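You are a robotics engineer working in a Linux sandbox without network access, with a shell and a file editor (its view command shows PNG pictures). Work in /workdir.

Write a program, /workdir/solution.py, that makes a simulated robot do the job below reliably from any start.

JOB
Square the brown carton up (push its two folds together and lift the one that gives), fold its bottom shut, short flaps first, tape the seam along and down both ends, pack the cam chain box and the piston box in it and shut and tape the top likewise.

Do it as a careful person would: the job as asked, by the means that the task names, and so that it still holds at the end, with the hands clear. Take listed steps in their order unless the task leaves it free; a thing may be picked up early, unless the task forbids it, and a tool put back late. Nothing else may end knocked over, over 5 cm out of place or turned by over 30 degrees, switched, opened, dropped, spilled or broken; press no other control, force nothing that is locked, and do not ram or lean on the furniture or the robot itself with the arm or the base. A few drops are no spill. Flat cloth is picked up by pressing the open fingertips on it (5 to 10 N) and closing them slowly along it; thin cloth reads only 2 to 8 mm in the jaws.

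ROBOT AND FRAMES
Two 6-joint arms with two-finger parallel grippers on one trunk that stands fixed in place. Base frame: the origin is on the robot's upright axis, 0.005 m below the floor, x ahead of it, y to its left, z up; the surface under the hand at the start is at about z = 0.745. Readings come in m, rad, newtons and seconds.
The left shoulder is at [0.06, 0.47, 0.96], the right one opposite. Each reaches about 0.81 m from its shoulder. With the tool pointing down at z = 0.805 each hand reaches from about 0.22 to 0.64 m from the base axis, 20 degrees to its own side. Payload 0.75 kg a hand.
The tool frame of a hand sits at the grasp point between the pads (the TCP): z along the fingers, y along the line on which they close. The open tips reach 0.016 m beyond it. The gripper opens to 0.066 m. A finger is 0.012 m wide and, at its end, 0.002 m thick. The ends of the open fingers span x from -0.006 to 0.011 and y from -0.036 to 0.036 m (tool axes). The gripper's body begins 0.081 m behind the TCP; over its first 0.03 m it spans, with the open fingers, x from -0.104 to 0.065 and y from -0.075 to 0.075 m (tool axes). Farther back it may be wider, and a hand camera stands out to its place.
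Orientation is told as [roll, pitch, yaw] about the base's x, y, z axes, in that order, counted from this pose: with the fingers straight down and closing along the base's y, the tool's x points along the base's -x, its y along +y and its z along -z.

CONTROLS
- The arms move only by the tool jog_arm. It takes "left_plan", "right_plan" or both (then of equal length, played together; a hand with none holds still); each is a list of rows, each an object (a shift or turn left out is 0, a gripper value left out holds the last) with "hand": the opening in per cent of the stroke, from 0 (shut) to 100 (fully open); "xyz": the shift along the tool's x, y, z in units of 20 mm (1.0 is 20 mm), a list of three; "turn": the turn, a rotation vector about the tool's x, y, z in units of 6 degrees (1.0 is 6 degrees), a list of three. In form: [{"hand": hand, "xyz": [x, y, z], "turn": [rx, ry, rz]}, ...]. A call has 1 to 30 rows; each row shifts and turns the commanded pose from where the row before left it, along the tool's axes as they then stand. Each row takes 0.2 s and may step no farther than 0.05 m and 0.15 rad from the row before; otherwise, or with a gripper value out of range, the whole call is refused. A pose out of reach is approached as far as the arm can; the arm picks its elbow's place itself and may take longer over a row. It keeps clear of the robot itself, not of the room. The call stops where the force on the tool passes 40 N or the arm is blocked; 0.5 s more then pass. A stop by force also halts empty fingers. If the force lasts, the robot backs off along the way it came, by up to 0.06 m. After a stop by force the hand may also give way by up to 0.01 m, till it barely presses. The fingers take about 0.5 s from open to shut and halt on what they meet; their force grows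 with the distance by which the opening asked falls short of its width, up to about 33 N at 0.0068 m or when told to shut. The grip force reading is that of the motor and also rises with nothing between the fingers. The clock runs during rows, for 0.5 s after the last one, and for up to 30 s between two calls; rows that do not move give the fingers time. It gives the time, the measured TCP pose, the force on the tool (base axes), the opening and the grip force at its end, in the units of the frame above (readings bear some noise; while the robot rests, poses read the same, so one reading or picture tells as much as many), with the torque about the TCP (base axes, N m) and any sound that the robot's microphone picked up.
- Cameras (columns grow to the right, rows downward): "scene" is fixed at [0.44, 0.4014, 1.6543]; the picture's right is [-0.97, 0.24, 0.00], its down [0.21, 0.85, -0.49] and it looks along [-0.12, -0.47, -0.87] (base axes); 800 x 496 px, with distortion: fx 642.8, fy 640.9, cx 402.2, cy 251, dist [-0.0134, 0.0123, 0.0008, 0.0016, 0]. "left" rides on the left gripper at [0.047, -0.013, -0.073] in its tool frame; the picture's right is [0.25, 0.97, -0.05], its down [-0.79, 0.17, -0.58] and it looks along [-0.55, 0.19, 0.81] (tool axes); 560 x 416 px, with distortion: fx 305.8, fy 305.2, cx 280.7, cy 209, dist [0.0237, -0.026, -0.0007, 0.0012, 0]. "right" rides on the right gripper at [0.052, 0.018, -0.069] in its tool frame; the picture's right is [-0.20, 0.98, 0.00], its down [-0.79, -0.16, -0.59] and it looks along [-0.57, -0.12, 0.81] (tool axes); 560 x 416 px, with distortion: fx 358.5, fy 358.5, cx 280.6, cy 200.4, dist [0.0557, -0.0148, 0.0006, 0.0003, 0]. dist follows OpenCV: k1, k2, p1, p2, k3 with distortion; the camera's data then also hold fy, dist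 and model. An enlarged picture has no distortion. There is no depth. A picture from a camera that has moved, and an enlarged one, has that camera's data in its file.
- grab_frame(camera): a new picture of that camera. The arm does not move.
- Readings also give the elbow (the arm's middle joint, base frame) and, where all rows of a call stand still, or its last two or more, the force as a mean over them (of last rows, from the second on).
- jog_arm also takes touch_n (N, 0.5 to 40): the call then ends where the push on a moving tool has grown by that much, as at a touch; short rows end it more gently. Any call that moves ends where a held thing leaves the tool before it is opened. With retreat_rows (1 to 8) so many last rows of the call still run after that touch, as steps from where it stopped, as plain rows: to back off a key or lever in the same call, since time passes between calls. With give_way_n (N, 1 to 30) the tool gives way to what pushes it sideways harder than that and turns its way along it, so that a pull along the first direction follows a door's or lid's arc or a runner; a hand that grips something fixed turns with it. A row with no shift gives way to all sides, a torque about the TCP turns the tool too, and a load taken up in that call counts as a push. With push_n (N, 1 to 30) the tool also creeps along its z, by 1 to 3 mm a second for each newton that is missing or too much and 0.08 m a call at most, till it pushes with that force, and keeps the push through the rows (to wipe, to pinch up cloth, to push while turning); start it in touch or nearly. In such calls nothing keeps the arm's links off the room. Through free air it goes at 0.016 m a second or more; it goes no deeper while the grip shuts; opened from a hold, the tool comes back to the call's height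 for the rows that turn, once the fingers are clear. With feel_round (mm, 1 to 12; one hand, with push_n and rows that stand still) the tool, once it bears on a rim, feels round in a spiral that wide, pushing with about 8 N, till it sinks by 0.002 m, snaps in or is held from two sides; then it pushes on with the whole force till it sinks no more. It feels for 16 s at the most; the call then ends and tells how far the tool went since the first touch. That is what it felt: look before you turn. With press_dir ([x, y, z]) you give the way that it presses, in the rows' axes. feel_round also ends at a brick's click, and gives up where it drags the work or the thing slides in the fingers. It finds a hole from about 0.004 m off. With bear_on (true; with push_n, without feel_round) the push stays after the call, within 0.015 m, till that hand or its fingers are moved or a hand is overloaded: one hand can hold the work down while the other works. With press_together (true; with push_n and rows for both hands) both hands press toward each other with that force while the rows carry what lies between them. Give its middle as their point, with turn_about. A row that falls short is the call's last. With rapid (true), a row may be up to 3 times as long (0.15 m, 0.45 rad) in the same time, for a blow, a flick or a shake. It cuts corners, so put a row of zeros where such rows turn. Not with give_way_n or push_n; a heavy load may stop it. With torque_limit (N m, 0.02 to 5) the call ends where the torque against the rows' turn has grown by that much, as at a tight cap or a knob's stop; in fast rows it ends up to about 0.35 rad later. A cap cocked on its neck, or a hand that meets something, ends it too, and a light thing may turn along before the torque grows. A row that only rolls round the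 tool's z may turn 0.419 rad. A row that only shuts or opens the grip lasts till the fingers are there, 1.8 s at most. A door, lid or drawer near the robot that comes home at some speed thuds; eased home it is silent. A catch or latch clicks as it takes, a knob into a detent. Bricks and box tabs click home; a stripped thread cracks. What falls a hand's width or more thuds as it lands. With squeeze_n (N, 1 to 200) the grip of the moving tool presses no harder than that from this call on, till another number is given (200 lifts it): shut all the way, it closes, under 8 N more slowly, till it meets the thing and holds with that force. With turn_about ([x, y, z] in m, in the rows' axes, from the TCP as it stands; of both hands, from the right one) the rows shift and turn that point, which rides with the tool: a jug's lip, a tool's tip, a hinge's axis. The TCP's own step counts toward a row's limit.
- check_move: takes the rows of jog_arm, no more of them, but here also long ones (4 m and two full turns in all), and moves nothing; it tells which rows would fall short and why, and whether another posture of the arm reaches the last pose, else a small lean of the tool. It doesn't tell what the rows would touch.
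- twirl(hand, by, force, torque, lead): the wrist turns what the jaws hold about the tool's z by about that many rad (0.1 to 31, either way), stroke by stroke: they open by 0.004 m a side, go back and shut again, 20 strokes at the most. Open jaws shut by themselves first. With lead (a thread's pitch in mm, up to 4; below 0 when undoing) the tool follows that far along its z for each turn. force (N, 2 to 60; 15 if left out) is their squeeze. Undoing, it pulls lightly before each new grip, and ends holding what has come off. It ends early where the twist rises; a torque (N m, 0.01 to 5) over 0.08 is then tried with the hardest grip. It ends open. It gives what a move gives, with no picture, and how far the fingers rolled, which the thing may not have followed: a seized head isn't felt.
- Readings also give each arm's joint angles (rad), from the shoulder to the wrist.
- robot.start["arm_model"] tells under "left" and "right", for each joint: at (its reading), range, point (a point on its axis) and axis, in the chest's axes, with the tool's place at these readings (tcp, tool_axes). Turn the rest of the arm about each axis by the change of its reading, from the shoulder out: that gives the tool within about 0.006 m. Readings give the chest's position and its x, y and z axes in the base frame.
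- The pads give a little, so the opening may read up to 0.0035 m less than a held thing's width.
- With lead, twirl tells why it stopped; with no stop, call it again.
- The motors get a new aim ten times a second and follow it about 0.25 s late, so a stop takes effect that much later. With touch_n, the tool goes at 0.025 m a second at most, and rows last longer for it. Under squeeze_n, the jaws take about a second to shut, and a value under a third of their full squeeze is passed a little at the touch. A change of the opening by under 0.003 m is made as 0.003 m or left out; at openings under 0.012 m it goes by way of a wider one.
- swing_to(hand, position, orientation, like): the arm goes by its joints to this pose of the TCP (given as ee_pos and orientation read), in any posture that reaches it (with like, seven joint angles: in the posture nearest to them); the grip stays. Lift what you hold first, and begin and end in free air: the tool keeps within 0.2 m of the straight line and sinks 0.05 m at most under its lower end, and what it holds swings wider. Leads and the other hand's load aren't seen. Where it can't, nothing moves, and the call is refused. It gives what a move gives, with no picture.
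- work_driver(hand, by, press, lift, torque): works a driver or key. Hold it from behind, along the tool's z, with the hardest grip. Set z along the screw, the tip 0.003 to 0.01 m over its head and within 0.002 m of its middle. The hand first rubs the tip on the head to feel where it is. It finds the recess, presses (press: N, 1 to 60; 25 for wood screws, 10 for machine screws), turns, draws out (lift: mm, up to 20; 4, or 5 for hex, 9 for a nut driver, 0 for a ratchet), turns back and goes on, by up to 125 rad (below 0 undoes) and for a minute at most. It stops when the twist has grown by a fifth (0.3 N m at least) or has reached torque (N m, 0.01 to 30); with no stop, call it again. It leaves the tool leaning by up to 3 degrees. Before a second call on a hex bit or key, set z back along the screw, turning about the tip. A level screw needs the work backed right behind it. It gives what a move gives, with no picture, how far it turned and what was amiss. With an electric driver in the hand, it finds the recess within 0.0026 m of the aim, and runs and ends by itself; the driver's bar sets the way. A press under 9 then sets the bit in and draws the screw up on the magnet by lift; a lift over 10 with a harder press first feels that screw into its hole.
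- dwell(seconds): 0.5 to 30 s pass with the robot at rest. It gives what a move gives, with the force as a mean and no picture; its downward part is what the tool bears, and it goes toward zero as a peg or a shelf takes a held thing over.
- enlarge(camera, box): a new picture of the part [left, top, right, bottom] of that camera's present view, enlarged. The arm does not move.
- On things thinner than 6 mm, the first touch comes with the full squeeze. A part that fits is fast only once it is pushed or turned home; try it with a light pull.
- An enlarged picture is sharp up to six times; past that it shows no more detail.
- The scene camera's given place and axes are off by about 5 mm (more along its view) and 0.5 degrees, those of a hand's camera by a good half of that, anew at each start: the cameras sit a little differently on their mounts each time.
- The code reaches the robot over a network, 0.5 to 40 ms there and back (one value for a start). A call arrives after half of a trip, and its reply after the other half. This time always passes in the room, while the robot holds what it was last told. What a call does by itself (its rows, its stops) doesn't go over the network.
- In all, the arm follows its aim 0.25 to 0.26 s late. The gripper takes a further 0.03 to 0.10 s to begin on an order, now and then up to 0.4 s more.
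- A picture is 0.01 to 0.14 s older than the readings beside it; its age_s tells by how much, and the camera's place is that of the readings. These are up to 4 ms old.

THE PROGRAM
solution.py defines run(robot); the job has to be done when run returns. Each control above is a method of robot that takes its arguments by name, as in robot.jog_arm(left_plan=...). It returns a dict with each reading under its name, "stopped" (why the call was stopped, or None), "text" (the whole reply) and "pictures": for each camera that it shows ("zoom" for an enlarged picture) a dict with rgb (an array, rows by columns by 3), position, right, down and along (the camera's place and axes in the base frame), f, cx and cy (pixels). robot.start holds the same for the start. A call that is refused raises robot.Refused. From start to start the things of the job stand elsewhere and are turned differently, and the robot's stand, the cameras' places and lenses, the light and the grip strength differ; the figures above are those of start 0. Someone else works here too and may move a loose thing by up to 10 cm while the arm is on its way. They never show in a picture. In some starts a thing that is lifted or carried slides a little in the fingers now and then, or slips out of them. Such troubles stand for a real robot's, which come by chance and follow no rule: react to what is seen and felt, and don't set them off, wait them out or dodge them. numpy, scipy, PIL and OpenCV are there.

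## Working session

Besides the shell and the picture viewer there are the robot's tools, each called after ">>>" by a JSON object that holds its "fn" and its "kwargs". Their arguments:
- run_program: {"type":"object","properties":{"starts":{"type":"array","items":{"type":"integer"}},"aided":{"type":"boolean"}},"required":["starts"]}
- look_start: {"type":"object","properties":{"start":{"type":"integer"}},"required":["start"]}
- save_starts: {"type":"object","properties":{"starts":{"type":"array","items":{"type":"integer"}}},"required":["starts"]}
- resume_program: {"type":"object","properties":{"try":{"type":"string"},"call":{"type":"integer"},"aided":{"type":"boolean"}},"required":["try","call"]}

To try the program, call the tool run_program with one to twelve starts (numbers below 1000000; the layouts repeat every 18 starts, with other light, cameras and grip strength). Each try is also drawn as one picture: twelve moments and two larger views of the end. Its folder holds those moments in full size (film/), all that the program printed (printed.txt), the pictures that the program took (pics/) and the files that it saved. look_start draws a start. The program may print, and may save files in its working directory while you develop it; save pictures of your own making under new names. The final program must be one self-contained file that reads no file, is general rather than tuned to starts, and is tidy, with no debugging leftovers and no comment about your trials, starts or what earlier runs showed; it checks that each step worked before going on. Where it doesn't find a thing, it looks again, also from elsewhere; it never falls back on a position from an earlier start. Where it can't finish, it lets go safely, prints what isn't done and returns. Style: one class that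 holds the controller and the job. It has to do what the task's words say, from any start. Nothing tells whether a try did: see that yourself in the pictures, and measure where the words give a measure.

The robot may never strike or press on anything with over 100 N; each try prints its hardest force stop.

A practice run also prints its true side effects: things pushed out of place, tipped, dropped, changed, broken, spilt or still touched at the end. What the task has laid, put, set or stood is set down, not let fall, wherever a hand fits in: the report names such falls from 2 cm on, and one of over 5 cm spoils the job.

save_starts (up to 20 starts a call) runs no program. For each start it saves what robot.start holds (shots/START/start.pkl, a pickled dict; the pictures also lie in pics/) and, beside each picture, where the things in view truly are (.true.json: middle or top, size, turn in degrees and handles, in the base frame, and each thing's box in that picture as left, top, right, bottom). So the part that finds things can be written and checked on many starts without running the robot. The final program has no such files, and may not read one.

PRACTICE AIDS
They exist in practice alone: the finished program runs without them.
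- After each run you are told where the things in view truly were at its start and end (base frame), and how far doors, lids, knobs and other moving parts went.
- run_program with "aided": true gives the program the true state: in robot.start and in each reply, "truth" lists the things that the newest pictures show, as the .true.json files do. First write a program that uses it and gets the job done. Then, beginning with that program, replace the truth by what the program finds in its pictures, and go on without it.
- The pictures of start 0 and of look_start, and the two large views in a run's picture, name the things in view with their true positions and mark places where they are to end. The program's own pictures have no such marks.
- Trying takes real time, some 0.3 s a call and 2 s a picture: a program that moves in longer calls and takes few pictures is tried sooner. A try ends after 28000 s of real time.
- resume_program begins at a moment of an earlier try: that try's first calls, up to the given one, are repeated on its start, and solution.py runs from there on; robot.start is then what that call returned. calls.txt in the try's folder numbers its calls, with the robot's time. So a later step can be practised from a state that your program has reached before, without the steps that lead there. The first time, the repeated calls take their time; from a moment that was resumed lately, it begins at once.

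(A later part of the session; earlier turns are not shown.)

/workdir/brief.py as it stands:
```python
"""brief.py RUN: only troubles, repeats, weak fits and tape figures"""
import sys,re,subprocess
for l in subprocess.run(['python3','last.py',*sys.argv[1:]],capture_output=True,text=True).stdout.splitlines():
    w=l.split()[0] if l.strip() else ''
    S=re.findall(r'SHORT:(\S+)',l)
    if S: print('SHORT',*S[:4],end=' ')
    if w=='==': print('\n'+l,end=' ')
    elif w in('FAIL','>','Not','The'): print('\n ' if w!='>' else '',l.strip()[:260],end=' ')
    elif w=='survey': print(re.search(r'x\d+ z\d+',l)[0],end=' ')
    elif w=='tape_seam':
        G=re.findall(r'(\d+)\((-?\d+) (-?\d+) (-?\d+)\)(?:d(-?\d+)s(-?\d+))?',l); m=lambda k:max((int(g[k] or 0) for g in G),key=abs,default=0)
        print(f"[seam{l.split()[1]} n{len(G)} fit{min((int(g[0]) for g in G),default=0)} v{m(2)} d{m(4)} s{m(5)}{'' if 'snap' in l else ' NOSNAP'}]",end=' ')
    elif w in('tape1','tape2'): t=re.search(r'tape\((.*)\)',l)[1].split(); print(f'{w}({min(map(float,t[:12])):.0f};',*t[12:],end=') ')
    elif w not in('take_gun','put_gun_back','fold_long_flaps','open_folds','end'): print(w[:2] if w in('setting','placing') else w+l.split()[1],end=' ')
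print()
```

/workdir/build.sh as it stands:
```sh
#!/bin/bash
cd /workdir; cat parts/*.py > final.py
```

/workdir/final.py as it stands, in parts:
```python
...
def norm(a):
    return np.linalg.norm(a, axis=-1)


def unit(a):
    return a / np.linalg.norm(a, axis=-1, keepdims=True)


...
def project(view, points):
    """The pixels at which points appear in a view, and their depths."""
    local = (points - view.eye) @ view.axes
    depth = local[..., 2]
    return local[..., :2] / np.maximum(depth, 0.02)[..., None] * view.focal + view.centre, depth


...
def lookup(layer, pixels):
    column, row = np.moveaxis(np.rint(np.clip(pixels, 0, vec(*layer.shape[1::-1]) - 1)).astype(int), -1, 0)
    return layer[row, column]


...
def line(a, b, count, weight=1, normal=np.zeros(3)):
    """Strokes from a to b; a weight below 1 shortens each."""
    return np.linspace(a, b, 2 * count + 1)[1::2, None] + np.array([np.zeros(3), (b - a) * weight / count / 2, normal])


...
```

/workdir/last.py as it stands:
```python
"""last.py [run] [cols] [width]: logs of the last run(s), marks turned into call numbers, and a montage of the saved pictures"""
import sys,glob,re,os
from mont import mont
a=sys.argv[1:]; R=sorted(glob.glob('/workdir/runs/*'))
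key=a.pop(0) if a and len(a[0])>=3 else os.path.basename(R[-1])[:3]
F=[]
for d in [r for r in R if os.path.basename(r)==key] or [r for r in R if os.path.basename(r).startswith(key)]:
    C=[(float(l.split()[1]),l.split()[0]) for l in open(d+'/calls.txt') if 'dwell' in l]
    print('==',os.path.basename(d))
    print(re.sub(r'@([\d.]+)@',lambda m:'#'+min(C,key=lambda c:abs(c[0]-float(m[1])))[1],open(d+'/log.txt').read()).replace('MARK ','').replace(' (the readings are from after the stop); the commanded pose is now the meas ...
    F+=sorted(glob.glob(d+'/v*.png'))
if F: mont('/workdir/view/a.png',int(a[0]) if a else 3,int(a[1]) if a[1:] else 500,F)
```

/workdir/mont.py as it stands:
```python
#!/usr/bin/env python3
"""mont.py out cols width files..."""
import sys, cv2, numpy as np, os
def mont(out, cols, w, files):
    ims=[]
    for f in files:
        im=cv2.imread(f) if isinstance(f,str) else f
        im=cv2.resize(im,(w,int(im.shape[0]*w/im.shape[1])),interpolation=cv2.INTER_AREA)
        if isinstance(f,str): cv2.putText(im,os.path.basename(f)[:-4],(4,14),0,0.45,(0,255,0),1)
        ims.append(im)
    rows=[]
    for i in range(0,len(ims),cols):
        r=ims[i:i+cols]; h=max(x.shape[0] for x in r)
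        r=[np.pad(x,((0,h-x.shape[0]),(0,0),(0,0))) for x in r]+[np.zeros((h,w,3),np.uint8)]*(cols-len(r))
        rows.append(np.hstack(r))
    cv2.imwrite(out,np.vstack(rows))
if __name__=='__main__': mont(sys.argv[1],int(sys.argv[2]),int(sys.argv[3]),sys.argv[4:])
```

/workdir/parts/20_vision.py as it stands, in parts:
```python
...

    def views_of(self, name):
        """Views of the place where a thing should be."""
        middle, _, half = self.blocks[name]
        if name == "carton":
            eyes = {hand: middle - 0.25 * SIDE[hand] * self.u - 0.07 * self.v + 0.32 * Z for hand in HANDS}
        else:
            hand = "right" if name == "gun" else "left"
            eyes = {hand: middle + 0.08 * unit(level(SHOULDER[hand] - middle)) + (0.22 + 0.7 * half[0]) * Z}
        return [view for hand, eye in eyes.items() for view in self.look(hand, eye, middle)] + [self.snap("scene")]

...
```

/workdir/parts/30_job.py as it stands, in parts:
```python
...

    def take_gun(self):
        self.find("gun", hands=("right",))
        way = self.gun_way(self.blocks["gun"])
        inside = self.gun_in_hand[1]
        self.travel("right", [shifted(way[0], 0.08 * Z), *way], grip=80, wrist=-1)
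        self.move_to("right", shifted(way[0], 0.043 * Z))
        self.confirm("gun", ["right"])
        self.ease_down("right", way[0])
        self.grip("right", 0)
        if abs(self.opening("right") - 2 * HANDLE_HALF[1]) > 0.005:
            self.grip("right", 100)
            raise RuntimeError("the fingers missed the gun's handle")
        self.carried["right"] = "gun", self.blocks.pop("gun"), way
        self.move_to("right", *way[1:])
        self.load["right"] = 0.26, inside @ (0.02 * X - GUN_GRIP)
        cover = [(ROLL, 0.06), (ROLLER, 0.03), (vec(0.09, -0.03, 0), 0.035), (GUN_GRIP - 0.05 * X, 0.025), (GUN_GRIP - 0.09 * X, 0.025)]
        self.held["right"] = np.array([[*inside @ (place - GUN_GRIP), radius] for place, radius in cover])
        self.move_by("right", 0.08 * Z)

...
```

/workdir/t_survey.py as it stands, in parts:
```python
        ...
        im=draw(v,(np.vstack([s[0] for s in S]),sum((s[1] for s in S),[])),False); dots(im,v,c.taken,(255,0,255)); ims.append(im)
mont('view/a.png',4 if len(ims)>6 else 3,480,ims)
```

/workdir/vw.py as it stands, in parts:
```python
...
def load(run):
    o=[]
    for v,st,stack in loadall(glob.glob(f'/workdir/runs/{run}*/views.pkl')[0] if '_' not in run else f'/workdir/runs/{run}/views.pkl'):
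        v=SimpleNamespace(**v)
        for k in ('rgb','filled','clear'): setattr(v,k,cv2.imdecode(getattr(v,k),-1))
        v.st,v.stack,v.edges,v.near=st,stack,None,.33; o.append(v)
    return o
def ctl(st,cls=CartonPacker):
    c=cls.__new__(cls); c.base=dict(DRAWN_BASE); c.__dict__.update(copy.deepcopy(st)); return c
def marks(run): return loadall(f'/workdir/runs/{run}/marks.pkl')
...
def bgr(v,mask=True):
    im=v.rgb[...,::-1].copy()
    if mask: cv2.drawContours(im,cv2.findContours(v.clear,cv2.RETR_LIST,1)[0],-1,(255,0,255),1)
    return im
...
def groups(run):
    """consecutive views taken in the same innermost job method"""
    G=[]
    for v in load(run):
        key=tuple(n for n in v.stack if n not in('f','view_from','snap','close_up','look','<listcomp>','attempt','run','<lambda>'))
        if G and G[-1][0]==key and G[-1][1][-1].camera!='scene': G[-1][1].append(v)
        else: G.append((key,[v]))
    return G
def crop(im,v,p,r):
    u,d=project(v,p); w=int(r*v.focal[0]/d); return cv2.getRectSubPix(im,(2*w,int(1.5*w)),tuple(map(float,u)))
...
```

>>> {"fn": "run_program", "kwargs": {"starts": [10,13,15,16,2,5,12], "aided": true}}

```text
start 10: the program ran to its end; ended at 1642 s after 858 calls; force stops 0; side effects: none; picture: runs/081_start10/film.png
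truly, at the start (base frame, m): cam chain box middle [0.375, 0.271, 0.75], turned 168.0 degrees; brown carton inside top [0.267, -0.112, 0.825], turned -95.0 degrees; piston box middle [0.533, 0.183, 0.761], turned -110.0 degrees; brown carton left wall middle [0.315, -0.081, 0.745], turned to 2.0 degrees (shut 90.0, open 0.0); brown carton left top flap middle [0.404, -0.089, 0.745], turned to 0.0 degrees (shut 90.0, open 0.0); brown carton front top flap middle [0.405, -0.124, 0.738], turned to 0.0 degrees (shut 90.0, open 0.0); brown carton back wall middle [0.297, -0.285, 0.748], turned to 178.0 degrees (shut 90.0, open 0.0); brown carton left bottom flap middle [0.225, -0.073, 0.745], turned to 0.0 degrees (shut 90.0, open 0.0); brown carton front bottom flap middle [0.218, -0.108, 0.738], turned to 0.0 degrees (shut 90.0, open 0.0); brown carton back top flap middle [0.391, -0.293, 0.748], turned to 0.0 degrees (shut 90.0, open 0.0); brown carton back bottom flap middle [0.204, -0.277, 0.748], turned to 0.0 degrees (shut 90.0, open 0.0); carton leaflet middle [0.66, -0.109, 0.869], turned -98.0 degrees; red tape gun middle [0.374, -0.474, 0.765], turned -24.0 degrees; blue towel tub middle [0.65, 0.42, 0.766], turned -103.0 degrees; yellow towel middle [0.677, 0.415, 0.768], its own corners [[0.644, 0.432, 0.741], [0.568, 0.364, 0.75], [0.631, 0.384, 0.772], [0.773, 0.503, 0.756]], 25% lying open
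truly, at the end (base frame, m): brown carton middle [0.275, -0.16, 0.873], turned -45.0 degrees; cam chain box middle [0.457, 0.302, 0.75], turned 106.0 degrees; brown carton inside top [0.336, -0.099, 0.918], turned -45.0 degrees; piston box middle [0.533, 0.183, 0.761], turned -110.0 degrees; blue work t-shirt middle [0.418, -0.725, 0.782], its own corners (two of the hem, then the upper outer ends) [[0.355, -0.811, 0.738], [0.379, -0.785, 0.738], [0.435, -0.828, 0.767], [0.421, -0.824, 0.74]], the middle of its top edge [0.451, -0.673, 0.816], 12% lying open; red tape gun middle [0.39, -0.462, 0.765], turned -23.0 degrees
truly, parts that move: brown carton left wall turns from 90 (shut) to 0 (open) degrees: 2 at the start, 2 to 132.7 on the way, 87.7 at the end; brown carton left top flap turns from 90 (shut) to 0 (open) degrees: 0 at the start, 0 to 0 on the way, 0 at the end; brown carton front top flap turns from 90 (shut) to 0 (open) degrees: 0 at the start, -0.3 to 4.7 on the way, 1.3 at the end; brown carton back wall turns from 90 (shut) to 0 (open) degrees: 178 at the start, 47.3 to 178 on the way, 92.3 at the end; brown carton left bottom flap turns from 90 (shut) to 0 (open) degrees: 0 at the start, 0 to 151.1 on the way, 92 at the end; brown carton front bottom flap turns from 90 (shut) to 0 (open) degrees: 0 at the start, 0 to 90.3 on the way, 90.2 at the end; brown carton back top flap turns from 90 (shut) to 0 (open) degrees: 0 at the start, -2.9 to 2.1 on the way, -0.3 at the end; brown carton back bottom flap turns from 90 (shut) to 0 (open) degrees: 0 at the start, 0 to 90.3 on the way, 90.3 at the end

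start 13: the program ran to its end; ended at 1843 s after 1019 calls; force stops 0; side effects: none; picture: runs/081_start13/film.png
truly, at the start (base frame, m): brown carton middle [0.37, -0.1, 0.746], turned -62.0 degrees; cam chain box middle [0.327, 0.134, 0.757], turned -176.0 degrees; brown carton inside top [0.331, -0.121, 0.832], turned -62.0 degrees; piston box middle [0.442, 0.165, 0.769], turned 172.0 degrees; brown carton left bottom flap middle [0.274, -0.112, 0.753], turned to 0.0 degrees (shut 90.0, open 0.0); brown carton front bottom flap middle [0.287, -0.145, 0.746], turned to 0.0 degrees (shut 90.0, open 0.0); brown carton left wall middle [0.354, -0.069, 0.753], turned to 2.0 degrees (shut 90.0, open 0.0); brown carton back bottom flap middle [0.367, -0.295, 0.755], turned to 0.0 degrees (shut 90.0, open 0.0); brown carton back wall middle [0.45, -0.251, 0.755], turned to 178.0 degrees (shut 90.0, open 0.0); brown carton left top flap middle [0.433, -0.027, 0.753], turned to 0.0 degrees (shut 90.0, open 0.0); brown carton front top flap middle [0.453, -0.056, 0.746], turned to 0.0 degrees (shut 90.0, open 0.0); brown carton right bottom flap middle [0.387, -0.324, 0.749], turned to -0.0 degrees (shut 90.0, open 0.0); brown carton right wall middle [0.466, -0.282, 0.749], turned to 2.0 degrees (shut 90.0, open 0.0); brown carton back top flap middle [0.533, -0.207, 0.755], turned to 0.0 degrees (shut 90.0, open 0.0); brown carton right top flap middle [0.546, -0.239, 0.749], turned to -0.0 degrees (shut 90.0, open 0.0)
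truly, at the end (base frame, m): brown carton middle [0.327, -0.134, 0.88], turned -47.0 degrees; cam chain box middle [0.343, 0.398, 0.757], turned 166.0 degrees; brown carton inside top [0.391, -0.075, 0.925], turned -47.0 degrees; piston box middle [0.583, 0.234, 0.769], turned 105.0 degrees
truly, parts that move: brown carton left bottom flap turns from 90 (shut) to 0 (open) degrees: 0 at the start, 0 to 148.1 on the way, 90 at the end; brown carton front bottom flap turns from 90 (shut) to 0 (open) degrees: 0 at the start, 0 to 90.3 on the way, 90.2 at the end; brown carton left wall turns from 90 (shut) to 0 (open) degrees: 2 at the start, 2 to 131.2 on the way, 87.7 at the end; brown carton back bottom flap turns from 90 (shut) to 0 (open) degrees: 0 at the start, 0 to 90.3 on the way, 90.2 at the end; brown carton back wall turns from 90 (shut) to 0 (open) degrees: 178 at the start, 48.8 to 178 on the way, 92.3 at the end; brown carton left top flap turns from 90 (shut) to 0 (open) degrees: 0 at the start, 0 to 0 on the way, 0 at the end; brown carton front top flap turns from 90 (shut) to 0 (open) degrees: 0 at the start, 0 to 3.7 on the way, 1.1 at the end; brown carton right bottom flap turns from 90 (shut) to 0 (open) degrees: -0 at the start, -0 to 147.6 on the way, 90 at the end

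start 15: the program ran to its end; ended at 2028 s after 1024 calls; force stops 0; side effects: none; picture: runs/081_start15/film.png
truly, at the start (base frame, m): brown carton middle [0.433, -0.11, 0.735], turned -84.0 degrees; cam chain box middle [0.446, 0.224, 0.747], turned 14.0 degrees; brown carton inside top [0.388, -0.115, 0.822], turned -84.0 degrees; piston box middle [0.571, 0.158, 0.758], turned 150.0 degrees; brown carton left bottom flap middle [0.34, -0.084, 0.742], turned to 0.0 degrees (shut 90.0, open 0.0); brown carton front bottom flap middle [0.339, -0.119, 0.735], turned to 0.0 degrees (shut 90.0, open 0.0); brown carton back bottom flap middle [0.356, -0.289, 0.745], turned to 0.0 degrees (shut 90.0, open 0.0); brown carton left wall middle [0.429, -0.075, 0.742], turned to 2.0 degrees (shut 90.0, open 0.0); brown carton back wall middle [0.449, -0.28, 0.745], turned to 178.0 degrees (shut 90.0, open 0.0); brown carton left top flap middle [0.519, -0.067, 0.742], turned to 0.0 degrees (shut 90.0, open 0.0); brown carton front top flap middle [0.526, -0.101, 0.735], turned to 0.0 degrees (shut 90.0, open 0.0); brown carton back top flap middle [0.543, -0.27, 0.745], turned to 0.0 degrees (shut 90.0, open 0.0)
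truly, at the end (base frame, m): brown carton middle [0.474, -0.014, 0.786], turned -50.0 degrees; blue work t-shirt middle [0.539, -0.748, 0.779], its own corners (two of the hem, then the upper outer ends) [[0.477, -0.835, 0.735], [0.502, -0.808, 0.735], [0.558, -0.851, 0.764], [0.544, -0.847, 0.737]], the middle of its top edge [0.573, -0.696, 0.812], 12% lying open; red tape gun middle [0.509, -0.484, 0.763], turned 6.0 degrees
truly, parts that move: brown carton left bottom flap turns from 90 (shut) to 0 (open) degrees: 0 at the start, 0 to 150.8 on the way, 89.7 at the end; brown carton front bottom flap turns from 90 (shut) to 0 (open) degrees: 0 at the start, 0 to 90.3 on the way, 90 at the end; brown carton back bottom flap turns from 90 (shut) to 0 (open) degrees: 0 at the start, 0 to 90.3 on the way, 90 at the end; brown carton left wall turns from 90 (shut) to 0 (open) degrees: 2 at the start, 2 to 134.7 on the way, 87.9 at the end; brown carton back wall turns from 90 (shut) to 0 (open) degrees: 178 at the start, 45.3 to 178 on the way, 92.1 at the end; brown carton left top flap turns from 90 (shut) to 0 (open) degrees: 0 at the start, 0 to 155 on the way, 94.8 at the end; brown carton front top flap turns from 90 (shut) to 0 (open) degrees: 0 at the start, 0 to 90.3 on the way, 90.3 at the end; brown carton back top flap turns from 90 (shut) to 0 (open) degrees: 0 at the start, -3 to 90.3 on the way, 90.2 at the end

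start 16: the program ran to its end; ended at 1451 s after 727 calls; force stops 0; side effects: none; picture: runs/081_start16/film.png
truly, at the start (base frame, m): brown carton middle [0.411, -0.143, 0.75], turned -78.0 degrees; cam chain box middle [0.353, 0.13, 0.761], turned 103.0 degrees; brown carton inside top [0.368, -0.152, 0.837], turned -78.0 degrees; piston box middle [0.489, 0.237, 0.773], turned 22.0 degrees; brown carton front bottom flap middle [0.32, -0.163, 0.75], turned to 0.0 degrees (shut 90.0, open 0.0); brown carton left bottom flap middle [0.316, -0.128, 0.757], turned to 0.0 degrees (shut 90.0, open 0.0); brown carton back bottom flap middle [0.356, -0.329, 0.76], turned to 0.0 degrees (shut 90.0, open 0.0); brown carton left wall middle [0.404, -0.108, 0.757], turned to 2.0 degrees (shut 90.0, open 0.0); brown carton back wall middle [0.448, -0.309, 0.76], turned to 178.0 degrees (shut 90.0, open 0.0); brown carton left top flap middle [0.491, -0.089, 0.757], turned to 0.0 degrees (shut 90.0, open 0.0); brown carton front top flap middle [0.503, -0.122, 0.75], turned to 0.0 degrees (shut 90.0, open 0.0); brown carton back top flap middle [0.539, -0.288, 0.76], turned to 0.0 degrees (shut 90.0, open 0.0); red tape gun middle [0.466, -0.508, 0.777], turned -24.0 degrees
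truly, at the end (base frame, m): brown carton middle [0.465, -0.02, 0.801], turned -51.0 degrees; red tape gun middle [0.471, -0.51, 0.777], turned -25.0 degrees; blue work t-shirt middle [0.492, -0.756, 0.792], its own corners (two of the hem, then the upper outer ends) [[0.433, -0.846, 0.75], [0.457, -0.818, 0.75], [0.514, -0.858, 0.778], [0.5, -0.856, 0.752]], the middle of its top edge [0.525, -0.696, 0.82], 12% lying open
truly, parts that move: brown carton front bottom flap turns from 90 (shut) to 0 (open) degrees: 0 at the start, 0 to 90.3 on the way, 90 at the end; brown carton left bottom flap turns from 90 (shut) to 0 (open) degrees: 0 at the start, 0 to 149.7 on the way, 89.8 at the end; brown carton back bottom flap turns from 90 (shut) to 0 (open) degrees: 0 at the start, 0 to 90.3 on the way, 90 at the end; brown carton left wall turns from 90 (shut) to 0 (open) degrees: 2 at the start, 2 to 132.5 on the way, 87.9 at the end; brown carton back wall turns from 90 (shut) to 0 (open) degrees: 178 at the start, 47.5 to 178 on the way, 92.1 at the end; brown carton left top flap turns from 90 (shut) to 0 (open) degrees: 0 at the start, 0 to 152.7 on the way, 93.2 at the end; brown carton front top flap turns from 90 (shut) to 0 (open) degrees: 0 at the start, 0 to 90.3 on the way, 90.3 at the end; brown carton back top flap turns from 90 (shut) to 0 (open) degrees: 0 at the start, -2.6 to 90.3 on the way, 90.2 at the end

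start 2: the program ran to its end; ended at 2140 s after 1086 calls; force stops 1, the hardest at 40 N; side effects: none; picture: runs/081_start2/film.png
truly, at the start (base frame, m): cam chain box middle [0.333, 0.177, 0.754], turned -95.0 degrees; brown carton inside top [0.251, -0.161, 0.829], turned -87.0 degrees; piston box middle [0.464, 0.18, 0.765], turned -123.0 degrees; brown carton front top flap middle [0.389, -0.153, 0.742], turned to 0.0 degrees (shut 90.0, open 0.0); brown carton left top flap middle [0.383, -0.119, 0.749], turned to 0.0 degrees (shut 90.0, open 0.0); brown carton back top flap middle [0.398, -0.323, 0.752], turned to 0.0 degrees (shut 90.0, open 0.0); brown carton left wall middle [0.293, -0.123, 0.749], turned to 2.0 degrees (shut 90.0, open 0.0); brown carton back wall middle [0.304, -0.328, 0.752], turned to 178.0 degrees (shut 90.0, open 0.0); brown carton right top flap middle [0.396, -0.358, 0.745], turned to -0.0 degrees (shut 90.0, open 0.0); brown carton right wall middle [0.306, -0.363, 0.745], turned to 2.0 degrees (shut 90.0, open 0.0); brown carton front bottom flap middle [0.202, -0.163, 0.742], turned to 0.0 degrees (shut 90.0, open 0.0); brown carton left bottom flap middle [0.204, -0.128, 0.749], turned to 0.0 degrees (shut 90.0, open 0.0); brown carton back bottom flap middle [0.211, -0.333, 0.752], turned to 0.0 degrees (shut 90.0, open 0.0); brown carton right bottom flap middle [0.216, -0.368, 0.745], turned to -0.0 degrees (shut 90.0, open 0.0); carton leaflet middle [0.682, -0.118, 0.873], turned -84.0 degrees; red tape gun middle [0.464, -0.524, 0.769], turned 9.0 degrees
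truly, at the end (base frame, m): brown carton middle [0.449, -0.015, 0.793], turned -49.0 degrees; red tape gun middle [0.48, -0.515, 0.769], turned 10.0 degrees; blue work t-shirt middle [0.533, -0.749, 0.786], its own corners (two of the hem, then the upper outer ends) [[0.485, -0.845, 0.742], [0.505, -0.814, 0.742], [0.567, -0.848, 0.771], [0.553, -0.846, 0.744]], the middle of its top edge [0.558, -0.692, 0.819], 12% lying open
truly, parts that move: brown carton front top flap turns from 90 (shut) to 0 (open) degrees: 0 at the start, -0.5 to 90.3 on the way, 90.3 at the end; brown carton left top flap turns from 90 (shut) to 0 (open) degrees: 0 at the start, 0 to 153.4 on the way, 93.7 at the end; brown carton back top flap turns from 90 (shut) to 0 (open) degrees: 0 at the start, -2.2 to 90.3 on the way, 90.2 at the end; brown carton left wall turns from 90 (shut) to 0 (open) degrees: 2 at the start, 2 to 132.6 on the way, 87.9 at the end; brown carton back wall turns from 90 (shut) to 0 (open) degrees: 178 at the start, 47.4 to 178 on the way, 92.1 at the end; brown carton right top flap turns from 90 (shut) to 0 (open) degrees: -0 at the start, -0 to 148.3 on the way, 90.4 at the end; brown carton right wall turns from 90 (shut) to 0 (open) degrees: 2 at the start, 2 to 132.6 on the way, 87.9 at the end; brown carton front bottom flap turns from 90 (shut) to 0 (open) degrees: 0 at the start, 0 to 90.3 on the way, 90 at the end

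start 5: the program ran to its end; ended at 1784 s after 930 calls; force stops 0; side effects: none; picture: runs/081_start5/film.png
truly, at the start (base frame, m): brown carton middle [0.422, -0.101, 0.742], turned -87.0 degrees; cam chain box middle [0.325, 0.145, 0.753], turned 5.0 degrees; brown carton inside top [0.377, -0.103, 0.828], turned -87.0 degrees; piston box middle [0.479, 0.146, 0.764], turned -108.0 degrees; brown carton back bottom flap middle [0.337, -0.276, 0.751], turned to 0.0 degrees (shut 90.0, open 0.0); brown carton back wall middle [0.431, -0.271, 0.751], turned to 178.0 degrees (shut 90.0, open 0.0); brown carton front bottom flap middle [0.328, -0.106, 0.742], turned to 0.0 degrees (shut 90.0, open 0.0); brown carton left bottom flap middle [0.33, -0.071, 0.749], turned to 0.0 degrees (shut 90.0, open 0.0); brown carton left wall middle [0.42, -0.066, 0.749], turned to 2.0 degrees (shut 90.0, open 0.0); brown carton back top flap middle [0.525, -0.265, 0.751], turned to 0.0 degrees (shut 90.0, open 0.0); brown carton front top flap middle [0.515, -0.096, 0.742], turned to 0.0 degrees (shut 90.0, open 0.0); brown carton left top flap middle [0.509, -0.061, 0.749], turned to 0.0 degrees (shut 90.0, open 0.0); blue towel tub middle [0.617, 0.413, 0.768], turned -91.0 degrees; yellow towel middle [0.649, 0.409, 0.77], its own corners [[0.61, 0.414, 0.745], [0.546, 0.339, 0.761], [0.725, 0.317, 0.745], [0.746, 0.532, 0.767]], 29% lying open; red tape gun middle [0.495, -0.521, 0.769], turned -9.0 degrees; carton leaflet middle [0.784, -0.103, 0.873], turned -95.0 degrees
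truly, at the end (base frame, m): brown carton middle [0.461, -0.011, 0.792], turned -48.0 degrees; red tape gun middle [0.5, -0.528, 0.769], turned -12.0 degrees
truly, parts that move: brown carton back bottom flap turns from 90 (shut) to 0 (open) degrees: 0 at the start, 0 to 90.3 on the way, 90 at the end; brown carton back wall turns from 90 (shut) to 0 (open) degrees: 178 at the start, 48.6 to 178 on the way, 92.1 at the end; brown carton front bottom flap turns from 90 (shut) to 0 (open) degrees: 0 at the start, 0 to 90.3 on the way, 90 at the end; brown carton left bottom flap turns from 90 (shut) to 0 (open) degrees: 0 at the start, 0 to 151.6 on the way, 89.7 at the end; brown carton left wall turns from 90 (shut) to 0 (open) degrees: 2 at the start, 2 to 131.4 on the way, 87.9 at the end; brown carton back top flap turns from 90 (shut) to 0 (open) degrees: 0 at the start, -1.9 to 90.3 on the way, 90.2 at the end; brown carton front top flap turns from 90 (shut) to 0 (open) degrees: 0 at the start, -0.1 to 90.3 on the way, 90.3 at the end; brown carton left top flap turns from 90 (shut) to 0 (open) degrees: 0 at the start, 0 to 153.8 on the way, 93.9 at the end

start 12: the program ran to its end; ended at 1665 s after 808 calls; force stops 0; side effects: none; picture: runs/081_start12/film.png
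truly, at the start (base frame, m): brown carton middle [0.467, -0.086, 0.747], turned -106.0 degrees; cam chain box middle [0.379, 0.217, 0.759], turned 36.0 degrees; brown carton inside top [0.424, -0.073, 0.833], turned -106.0 degrees; piston box middle [0.533, 0.221, 0.771], turned 130.0 degrees; brown carton front bottom flap middle [0.377, -0.06, 0.747], turned to 0.0 degrees (shut 90.0, open 0.0); brown carton left bottom flap middle [0.39, -0.027, 0.754], turned to 0.0 degrees (shut 90.0, open 0.0); brown carton left wall middle [0.477, -0.052, 0.754], turned to 2.0 degrees (shut 90.0, open 0.0); brown carton back bottom flap middle [0.329, -0.222, 0.757], turned to 0.0 degrees (shut 90.0, open 0.0); brown carton back wall middle [0.419, -0.249, 0.757], turned to 178.0 degrees (shut 90.0, open 0.0); brown carton front top flap middle [0.557, -0.113, 0.747], turned to 0.0 degrees (shut 90.0, open 0.0); brown carton left top flap middle [0.563, -0.078, 0.754], turned to 0.0 degrees (shut 90.0, open 0.0); brown carton back top flap middle [0.509, -0.276, 0.757], turned to 0.0 degrees (shut 90.0, open 0.0); carton leaflet middle [0.777, -0.001, 0.878], turned -102.0 degrees; red tape gun middle [0.502, -0.473, 0.774], turned 0.0 degrees
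truly, at the end (base frame, m): brown carton middle [0.469, -0.01, 0.797], turned -48.0 degrees; red tape gun middle [0.525, -0.476, 0.774], turned -3.0 degrees
truly, parts that move: brown carton front bottom flap turns from 90 (shut) to 0 (open) degrees: 0 at the start, 0 to 90.3 on the way, 90 at the end; brown carton left bottom flap turns from 90 (shut) to 0 (open) degrees: 0 at the start, 0 to 150.1 on the way, 89.7 at the end; brown carton left wall turns from 90 (shut) to 0 (open) degrees: 2 at the start, 2 to 132.3 on the way, 87.9 at the end; brown carton back bottom flap turns from 90 (shut) to 0 (open) degrees: 0 at the start, 0 to 90.3 on the way, 90 at the end; brown carton back wall turns from 90 (shut) to 0 (open) degrees: 178 at the start, 47.7 to 178 on the way, 92.1 at the end; brown carton front top flap turns from 90 (shut) to 0 (open) degrees: 0 at the start, 0 to 90.3 on the way, 90.3 at the end; brown carton left top flap turns from 90 (shut) to 0 (open) degrees: 0 at the start, 0 to 153.1 on the way, 93.5 at the end; brown carton back top flap turns from 90 (shut) to 0 (open) degrees: 0 at the start, -2.9 to 90.3 on the way, 90.2 at the end
```

```bash
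cd /workdir && python3 brief.py 081 | cut -c1-420
```

```text
== 081_start10 x340 z736 
  FAIL ['park_box:1273 pick_box:1226 confirm:1095']  cam86 cam86(-2 0 0 0) cam90    l(0 1 1)12N r(0 0 0)3N  > the cam chain box is no longer where it was. se pl square#204 up1#228 short1#248 pl [seam#386 n12 fit88 v10 d0 s0] 
  FAIL ['shut_and_tape:1687']  car84 car43 car62 car61 car84(-1 0 1 0)(88 90 90 90 90) tape(76 76 78 76 80 82 79 76 85 112 119 108 1 1 18 17)    l(-1 1 1)20N r(-3 2 -1)9N  > the tape does not run all along the seam and down both ends. [seam#532 n12 fit87 v13 d0 s0] 
  FAIL ['shut_and_tape:1687']  car84 car42 car57 car60 car84(0 -1 1 0)(88 90 90 90 90) tape(79 77 77 77 79 78 79 83 82 113 124 114 3 0 21 21)    l(-1 0 -0)9N r(-3 -2 -2)9N  > the tape does not run all along the seam and down both ends. [seam#678 n12 fit87 v10 d0 s0] 
  FAIL ['shut_and_tape:1687']  car81 car40 car53 car61 car81(-1 -1 1 0)(88 90 90 90 90) tape(76 80 79 76 81 79 85 78 77 103 118 113 0 2 17 15)    l(-2 -1 -0)5N r(-1 0 -2)9N  > the tape does not run all along the seam and down both ends. [seam#819 n11 fit87 v5 d0 s0] 
  FAIL ['shut_and_tape:1687']  car81 car42 car55 car65 car81(-1 -1 1 0)(88 90 90 90 90) tape(78 79 77 77 80 80 81 78 78 98 114 111 2 2 22 15)    l(0 -1 0)5N r(-5 -1 -1)10N  > the tape does not run all along the seam and down both ends. 
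  Not done: shutting and taping the bottom; laying it on its side; standing it top up; packing the cam chain box; packing the piston box; folding the top's short flaps; shutting and taping the top. 
== 081_start12 x395 z740 se pl square#180 up1#204 short1#224 pl [seam#349 n10 fit55 v12 d0 s0] 
  FAIL ['shut_and_tape:1687']  car86 car44 car57 car60 car86(0 0 2 -0)(88 91 91 90 91) tape(92 90 91 90 92 91 93 104 127 134 132 97 4 93 26 28)    l(-3 1 2)15N r(2 0 1)7N t[1 0 1 1]  > the tape does not run all along the seam and down both ends. [seam#483 n10 fit62 v9 d0 s0] tape1(88; 112 109 21 26) pl side#541 up2#563 pl packC#627 packP#666 short2#685 [seam#784 n9 fit73 v8 d0 s0] tape2(88; 85 78 43 46) 
  The carton is packed and taped. 
== 081_start13 x395 z743 se se pl square#209 up1#234 short1#254 pl [seam#404 n15 fit74 v6 d-6 s7] 
  FAIL ['shut_and_tape:1687']  car85 car31 car47 car55 car85(-2 0 2 1)(88 90 90 90 90) tape(69 67 67 68 70 78 88 105 118 125 109 74 6 1 33 23)    l(0 2 -1)17N r(-4 -1 1)8N  > the tape does not run all along the seam and down both ends. [seam#604 n24 fit74 v26 d-9 s14] 
  FAIL ['shut_and_tape:1687']  car87 car29 car50 car54 car87(-1 -1 2 1)(88 90 90 90 90) tape(69 69 69 69 70 68 84 113 130 134 109 67 0 1 22 16)    l(0 0 -3)11N r(2 1 3)8N  > the tape does not run all along the seam and down both ends. pl [seam#815 n21 fit73 v24 d-8 s12] 
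  FAIL ['shut_and_tape:1687']  car83 car31 car49 car48 car83(-2 -1 2 1)(88 90 90 90 90) tape(69 67 68 70 69 71 86 111 129 135 108 75 3 3 26 15)    l(0 2 0)27N r(-1 1 1)9N  > the tape does not run all along the seam and down both ends. pl [seam#981 n12 fit72 v6 d-6 s11] 
  FAIL ['shut_and_tape:1687']  car85 car41 car45 car55 car85(-1 0 2 1)(88 90 90 90 90) tape(68 70 69 68 70 80 96 119 134 137 115 76 3 1 22 21)    l(0 1 -1)27N r(-1 -1 1)8N  > the tape does not run all along the seam and down both ends. 
  Not done: shutting and taping the bottom; laying it on its side; standing it top up; packing the cam chain box; packing the piston box; folding the top's short flaps; shutting and taping the top. 
== 081_start15 x395 z730 se se pl square#209 up1#234 short1#254 pl [seam#394 n13 fit65 v6 d0 s0] 
  FAIL ['shut_and_tape:1687']  car80 car35 car56 car54 car80(1 -1 1 -0)(88 90 90 90 90) tape(72 74 73 74 73 72 72 72 72 86 114 122 1 1 17 15)    l(-3 1 1)17N r(0 0 0)10N  > the tape does not run all along the seam and down both ends. [seam#533 n11 fit63 v11 d0 s6] 
  FAIL ['shut_and_tape:1687']  car82 car40 car52 car52 car82(1 0 1 -0)(88 90 90 90 90) tape(71 73 74 72 71 78 72 72 74 75 103 117 2 70 16 16)    l(-1 -1 -5)9N r(1 -1 3)8N  > the tape does not run all along the seam and down both ends. pl [seam#688 n10 fit65 v-5 d0 s0] tape1(71; 86 83 20 13) pl side#746 up2#767 pl packC#831 packP#870 short2#889 [seam#1000 n11 fit77 v5 d0 s0] tape2(72; 81 80 34 nan) 
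  The carton is packed and taped. 
== 081_start16 x395 z749 se se pl pl square#231 up1#255 short1#275 pl [seam#400 n10 fit59 v8 d0 s0] tape1(70; 68 67 32 22) pl side#455 up2#478 pl packC#542 packP#580 short2#600 [seam#703 n10 fit81 v9 d0 s0] tape2(69; 61 58 38 27) 
  The carton is packed and taped. 
== 081_start2 x375 z740 se se 
  FAIL ['drag_flat:1361 play:639']  car77    l(1 0 0)15N r(0 0 -0)3N  > a move was stopped (stopped in row 3 (right hand): the force on the tool passed its limit at 40 N). pl square#241 square#278 up1#302 short1#322 pl [seam#452 n11 fit81 v9 d0 s0] 
  FAIL ['shut_and_tape:1687']  car84 car37 car58 car57 car84(-1 -1 1 -0)(88 90 90 90 90) tape(73 70 74 72 72 72 70 75 97 110 100 59 4 1 23 20)    l(0 -1 6)27N r(0 0 0)9N  > the tape does not run all along the seam and down both ends. [seam#601 n13 fit75 v11 d-2 s6] 
  FAIL ['shut_and_tape:1687']  car85 car37 car60 car59 car85(-1 -1 1 0)(88 90 90 90 90) tape(70 71 71 70 68 72 71 82 102 104 79 42 2 2 15 16)    l(-1 2 2)22N r(-5 -2 13)14N  > the tape does not run all along the seam and down both ends. pl [seam#757 n10 fit82 v11 d0 s0] tape1(52; 55 55 20 21) pl side#813 up2#834 pl packC#899 packP#938 short2#957 [seam#1062 n10 fit83 v6 d1 s5] tape2(65; 56 54 24 18) 
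  The carton is packed and taped. 
== 081_start5 x395 z742 se se pl square#203 up1#227 short1#247 pl [seam#418 n19 fit50 v11 d0 s0] 
  FAIL ['shut_and_tape:1687']  car88 car37 car58 car57 car88(0 -1 2 -0)(88 90 90 90 90) tape(69 66 69 66 68 66 67 79 99 111 100 78 2 2 nan nan)    l(-2 1 1)15N r(0 -1 3)8N  > the tape does not run all along the seam and down both ends. [seam#603 n21 fit53 v21 d0 s0] tape1(65; 58 57 nan nan) pl side#657 up2#678 pl packC#742 packP#781 short2#800 [seam#906 n10 fit79 v10 d0 s0] tape2(67; 52 54 nan nan) 
  The carton is packed and taped. 
```

```bash
cd /workdir && for s in 10 12 15 2; do python3 last.py 081_start$s | grep -E "^(==|tape_seam)|tape\(" | sed -E 's/.*tape\(([^ ]+ ){12}([^)]*)\).*/      -> \2/; s/^tape_seam (#[0-9]+).* [0-9]+\(1(0|1)[0-9] [^)]*\)/\1 /' | cut -c1-400; done
```

```text
== 081_start10
#386 r 88(-152 3 8)rrrrrrrrrrr 90(-137 5 -18) 88(-136 4 -15) 91(-135 5 -44) 91(-136 7 -44)snapr 92(-149 9 -31) snap 
      -> 1 1 18 17
#532 r 88(-151 -2 7)rrrrrrrrrrr 90(-136 1 -16) 89(-136 0 -19) 89(-136 4 -41) 90(-136 4 -47)snapr 87(-151 6 -32) snap 
      -> 3 0 21 21
#678 r 91(-150 -1 8)rrrrrrrrrrr 90(-136 0 -17) 91(-136 2 -18) 90(-135 4 -44) 88(-136 4 -44)snapr 90(-149 6 -32) snap 
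      -> 0 2 17 15
#819 r 89(-152 0 8)rrrrrrrrrr 89(-136 1 -15) 90(-137 0 -16) 91(-137 4 -45)snapr 88(-150 2 -31) snap 
      -> 2 2 22 15
== 081_start12
#349 r 76(-149 1 10)rrrrrrrrrrr 62(-137 3 -16) 60(-136 4 -17) 55(-135 4 -45)snapr 68(-146 5 -33) snap 
      -> 4 93 26 28
#483 r 72(-149 -2 11)rrrrrrrrrr 67(-136 -4 -14) 65(-136 -1 -15)r 62(-136 -1 -44)r 68(-144 1 -32) snap 
      -> 112 109 21 26
#784 r 78(-148 3 11)rrrrrrrrr 76(-136 0 -16)r 73(-137 0 -43)r 82(-138 8 -30) snap 
      -> 85 78 43 46
== 081_start15
#394 r 86(-149 0 11)rrrrrrrrrrr 80(-136 2 -16) 74(-136 0 -14) 65(-135 4 -44)snapr 76(-148 6 -31) snap 
      -> 1 1 17 15
#533 r 78(-148 0 6)rrrrrrrrrrr 68(-137 5 -15) 65(-137 6 -20) 63(-136 5 -42)snaprE(1 0 8) 72(-149 11 -30) snap 
      -> 2 70 16 16
#688 r 81(-148 -1 13)rrrrrrrrrr 67(-136 -2 -12)r 65(-136 -4 -39)r 70(-148 -5 -32)E(-2 0 8) snap 
      -> 86 83 20 13
#1000 r 81(-147 0 13)rrrrrrrrrr 79(-136 0 -12) 77(-136 -2 -20)r 79(-136 -1 -44)r 80(-144 3 -29) snaprsnap 
      -> 81 80 34 nan
== 081_start2
#452 r 88(-150 1 13)rrrrrrrrrrr 90(-136 1 -12) 89(-136 4 -12) 89(-136 5 -43) 86(-135 7 -44)snapr 87(-150 9 -29) snap 
      -> 4 1 23 20
#601 d-0s6r 79(-149 -4 14)d0s6rrrrrrrrrrr 89(-136 6 -17)d-1s6 85(-136 8 -8)d-1s5 84(-137 11 -43) 88(-137 11 -45)d-2s5 83(-136 10 -44)snapr 82(-153 11 -32) snap 
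      -> 2 2 15 16
#757 r 86(-147 -2 16)rrrrrrrrrr 85(-137 1 -14) 87(-136 6 -15)r 86(-137 11 -40)r 86(-147 8 -29) snap 
      -> 55 55 20 21
#1062 r 86(-149 -2 11)rrrrrrrrrr 87(-137 2 -16) 86(-135 1 -10)r 85(-137 2 -47)r 85(-147 2 -28) snap 
      -> 56 54 24 18
```

```bash
cd /workdir && cat > t_tape.py <<'E'
"""unrolled ortho pictures of both ends after each taping"""
from vw import *
rows=[]
for run in sys.argv[1:]:
    G=groups(run)
    for (k,g),(_,nx) in zip(G,G[1:]+G[-1:]):
        if 'shut_and_tape' in k and 'views_of' in k and 'take_gun' not in k:
            c=ctl(nx[0].st if nx is not g else marks(run)[-1]); P=[]
            for sd in (-1,1):
                out=sd*c.u; e=c.middle+HALF_LENGTH*out+HALF_HEIGHT*Z
                v=max(g,key=lambda v:lookup(v.clear,project(v,e-.03*Z)[0])*(unit(v.eye-e)@out)*v.focal[0]/norm(v.eye-e)); r=.0008
                xs,ys=np.meshgrid(np.arange(-.04,.04,r),np.arange(-.04,.08,r)); pts=e+xs[...,None]*c.v+np.minimum(ys,0)[...,None]*out-np.maximum(ys,0)[...,None]*Z
                px=project(v,pts)[0].astype('f4'); im=cv2.remap(v.rgb[...,::-1],px[...,0],px[...,1],cv2.INTER_CUBIC); im=np.uint8(np.clip(im*(140/im[...,2].mean()),0,255))
                for t in range(-30,80,10): y=round((t/1e3+.04)/r); cv2.line(im,(0,y),(10 if t in(0,50) else 4,y),(0,255,0))
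                P.append(im)
            im=np.vstack(P); cv2.putText(im,run.split('start')[1]+c.posture[0],(30,10),0,.4,(255,255,255)); rows.append(im)
rows+=[rows[0]*0]*(-len(rows)%min(14,len(rows))); cv2.imwrite('view/a.png',np.vstack([np.hstack(rows[i:i+14]) for i in range(0,len(rows),14)]))
E
python3 t_tape.py 081_start10 081_start12 081_start15 081_start16
```

```text
(no output)
```

View /workdir/view/a.png

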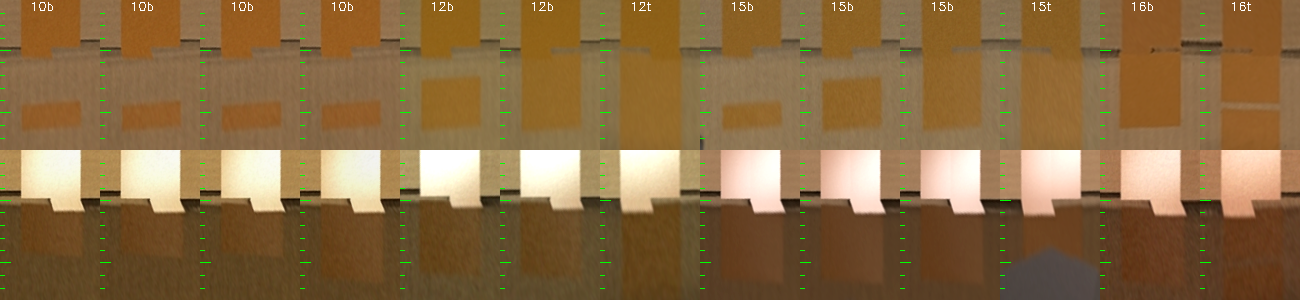

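```bash
cd /workdir; python3 - <<'E'
from vw import *
V=load('080_start10'); L=[v for v in V if v.camera=='left' and 'views_of' in v.stack][-1]; S=[v for v in V if v.camera=='scene' and 'find_grip' in v.stack]
c=ctl(L.st); e=c.middle-HALF_LENGTH*c.u+HALF_HEIGHT*Z
ims=[crop(bgr(L,False),L,e,.09),crop(bgr(S[-1],False),S[-1],e,.09)]
V=load('080_start13'); i=[i for i,v in enumerate(V) if 'find_grip' in v.stack and v.camera=='scene']
c=ctl(V[i[0]].st); e=c.middle+HALF_LENGTH*c.u+HALF_HEIGHT*Z
ims+=[crop(bgr(V[j],False),V[j],e,.09) for j in (i[4],i[10])]
for i,im in enumerate(ims): cv2.imwrite(f'/tmp/i{i}.png',im)
mont('view/a.png',4,380,[f'/tmp/i{i}.png' for i in range(len(ims))])
E
for s in 13 5; do python3 last.py 081_start$s | grep -E "^(==|tape_seam)" | cut -c1-700; done
```

```text
== 081_start13
tape_seam #404 t[0 0 1 2]  85(168 3 32)d-1s7 91(136 -3 -44)d1s7 89(135 -2 -35)d0s7r 89(135 -1 -9)d1s7 88(135 0 -11)d1s7r 86(127 -1 27)d0s6 88(111 -1 12)d0s5r 77(-152 -1 13)rrrrrrrrrrrE(1 -2 -8) 82(-138 0 -20) 82(-137 3 -19) 82(-136 4 -44) 81(-136 5 -44) 82(-137 1 -47)d-6s2 82(-137 6 -47)d-6s2snapr 74(-154 6 -30)d-6s2 snap 
tape_seam #604 t[0 0 1 2]  87(169 4 27)d-1s8 85(138 17 -45)d1s12 84(136 -9 -34)d1s13r 87(136 -5 -6)d2s14r 83(124 -4 29)d0s12 86(110 -3 13)d-0s11r 80(-150 2 18)d-0s11rrrrrrrrrr 76(-139 -3 -20)d-3s9E(7 -11 -7) 79(-137 10 -21)d-3s9 80(-138 2 -53)d-6s9 82(-137 6 -38)d-7s7E(5 -7 -5) 80(-137 13 -52)d-7s7 79(-135 15 -45)d-7s8 80(-136 15 -47)d-7s7 75(-135 17 -49)d-8s6 81(-135 21 -43)d-8s6 83(-135 23 -45)d-8s6 77(-136 26 -48)d-8s7 80(-135 25 -48)d-9s7 74(-156 24 -29)d-8s7 75(-136 24 -36)d-8s7 77(-136 23 -35)d-8s7 77(-138 23 -36)d-8s7 77(-139 25 -35)d-8s8 snap 
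tape_seam #815 t[0 0 2 1]  87(165 3 28)d-2s7 89(136 7 -41)d0s8 88(137 7 -35)d1s11r 88(136 -3 -9)d1s12 80(126 -1 30)d0s11r 88(108 -5 13)d0s10r 76(-153 1 18)d-1s9rrrrrrrrrr 77(-138 -3 -18)d-3s7E(6 -10 -7) 75(-137 11 -22)d-3s8E(4 -6 -8) 75(-138 8 -48)d-3s8E(4 -5 -8) 77(-137 3 -48)d-4s7E(4 -9 -6) 75(-138 4 -53)d-5s7 78(-136 6 -45)d-6s6 79(-137 10 -46)d-6s5 85(-136 13 -49)d-7s4 82(-135 17 -41)d-7s4 84(-135 19 -45)d-8s4 84(-135 18 -47)d-8s4 83(-135 17 -48)d-8s4 73(-149 24 -30)d-6s7 74(-136 18 -35)d-6s7 snap 
tape_seam #981   87(167 1 27)d-1s7 87(136 5 -42)d0s9 86(137 2 -34)d1s10r 86(137 -4 -12)d2s11r 83(124 -5 28)d0s10 85(109 -1 13)d0s10r 79(-152 1 17)d-1s9rrrrrrrrrrr 73(-138 -3 -19)d-2s8E(5 -6 -7) 74(-137 6 -19)d-3s8 80(-138 -1 -48)d-5s7E(4 -8 -5) 77(-138 5 -47)d-6s7snapr 72(-154 0 -34)d-6s7 snap 
== 081_start5
tape_seam #418 t[0 0 1 0]  88(168 11 27)E(-1 -1 -9) 86(137 11 -42)r 85(136 7 -16)r 86(128 6 22) 88(106 2 11)r 71(-148 2 11)rrrrrrrrrrrE(0 -12 -0) 62(-136 -1 -23)E(-1 -20 5) 56(-136 -2 -36)E(-2 -28 5) 60(-136 -3 -74)E(1 -40 7) 61(-142 -3 -83)E(0 -39 7) 58(-141 -2 -83)E(1 -39 6) 56(-137 -3 -79)E(-2 -18 5) 58(-136 -7 -58)E(-2 -22 8) 56(-137 -7 -68)E(-2 -25 9) 55(-137 -6 -69)E(-2 -23 9) 55(-136 -5 -71)E(-2 -32 9) 50(-137 -4 -78)E(-1 -31 10) 84(-136 -5 -76) 82(-144 6 -32) snap 
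tape_seam #603   88(167 7 29) 89(136 11 -43)r 85(136 6 -15)r 86(129 5 24) 88(109 4 12)r 80(-148 1 11)rrrrrrrrrr 61(-137 -1 -16)E(-1 -24 5) 57(-137 -2 -44)E(-2 -23 6) 58(-136 -3 -69)E(-3 -29 7) 54(-136 -2 -75)E(0 -39 7) 53(-139 -1 -86)E(-2 -24 5) 58(-137 -2 -64)E(-1 -24 5) 56(-137 -3 -66)E(-2 -24 6) 55(-137 -4 -68)E(-2 -24 7) 86(-137 -5 -76) 83(-136 20 -34)r 78(-152 18 -29) 81(-137 19 -39) 78(-139 19 -39) 83(-141 21 -39) 81(-139 19 -37) snap 
tape_seam #906   93(168 6 28) 87(136 10 -45)r 87(137 0 -13)r 82(127 4 24) 86(108 0 12)r 79(-150 2 8)rrrrrrrrrrr 85(-137 0 -17) 85(-137 1 -17)r 88(-136 -2 -39)r 85(-144 5 -33)r snap 
```

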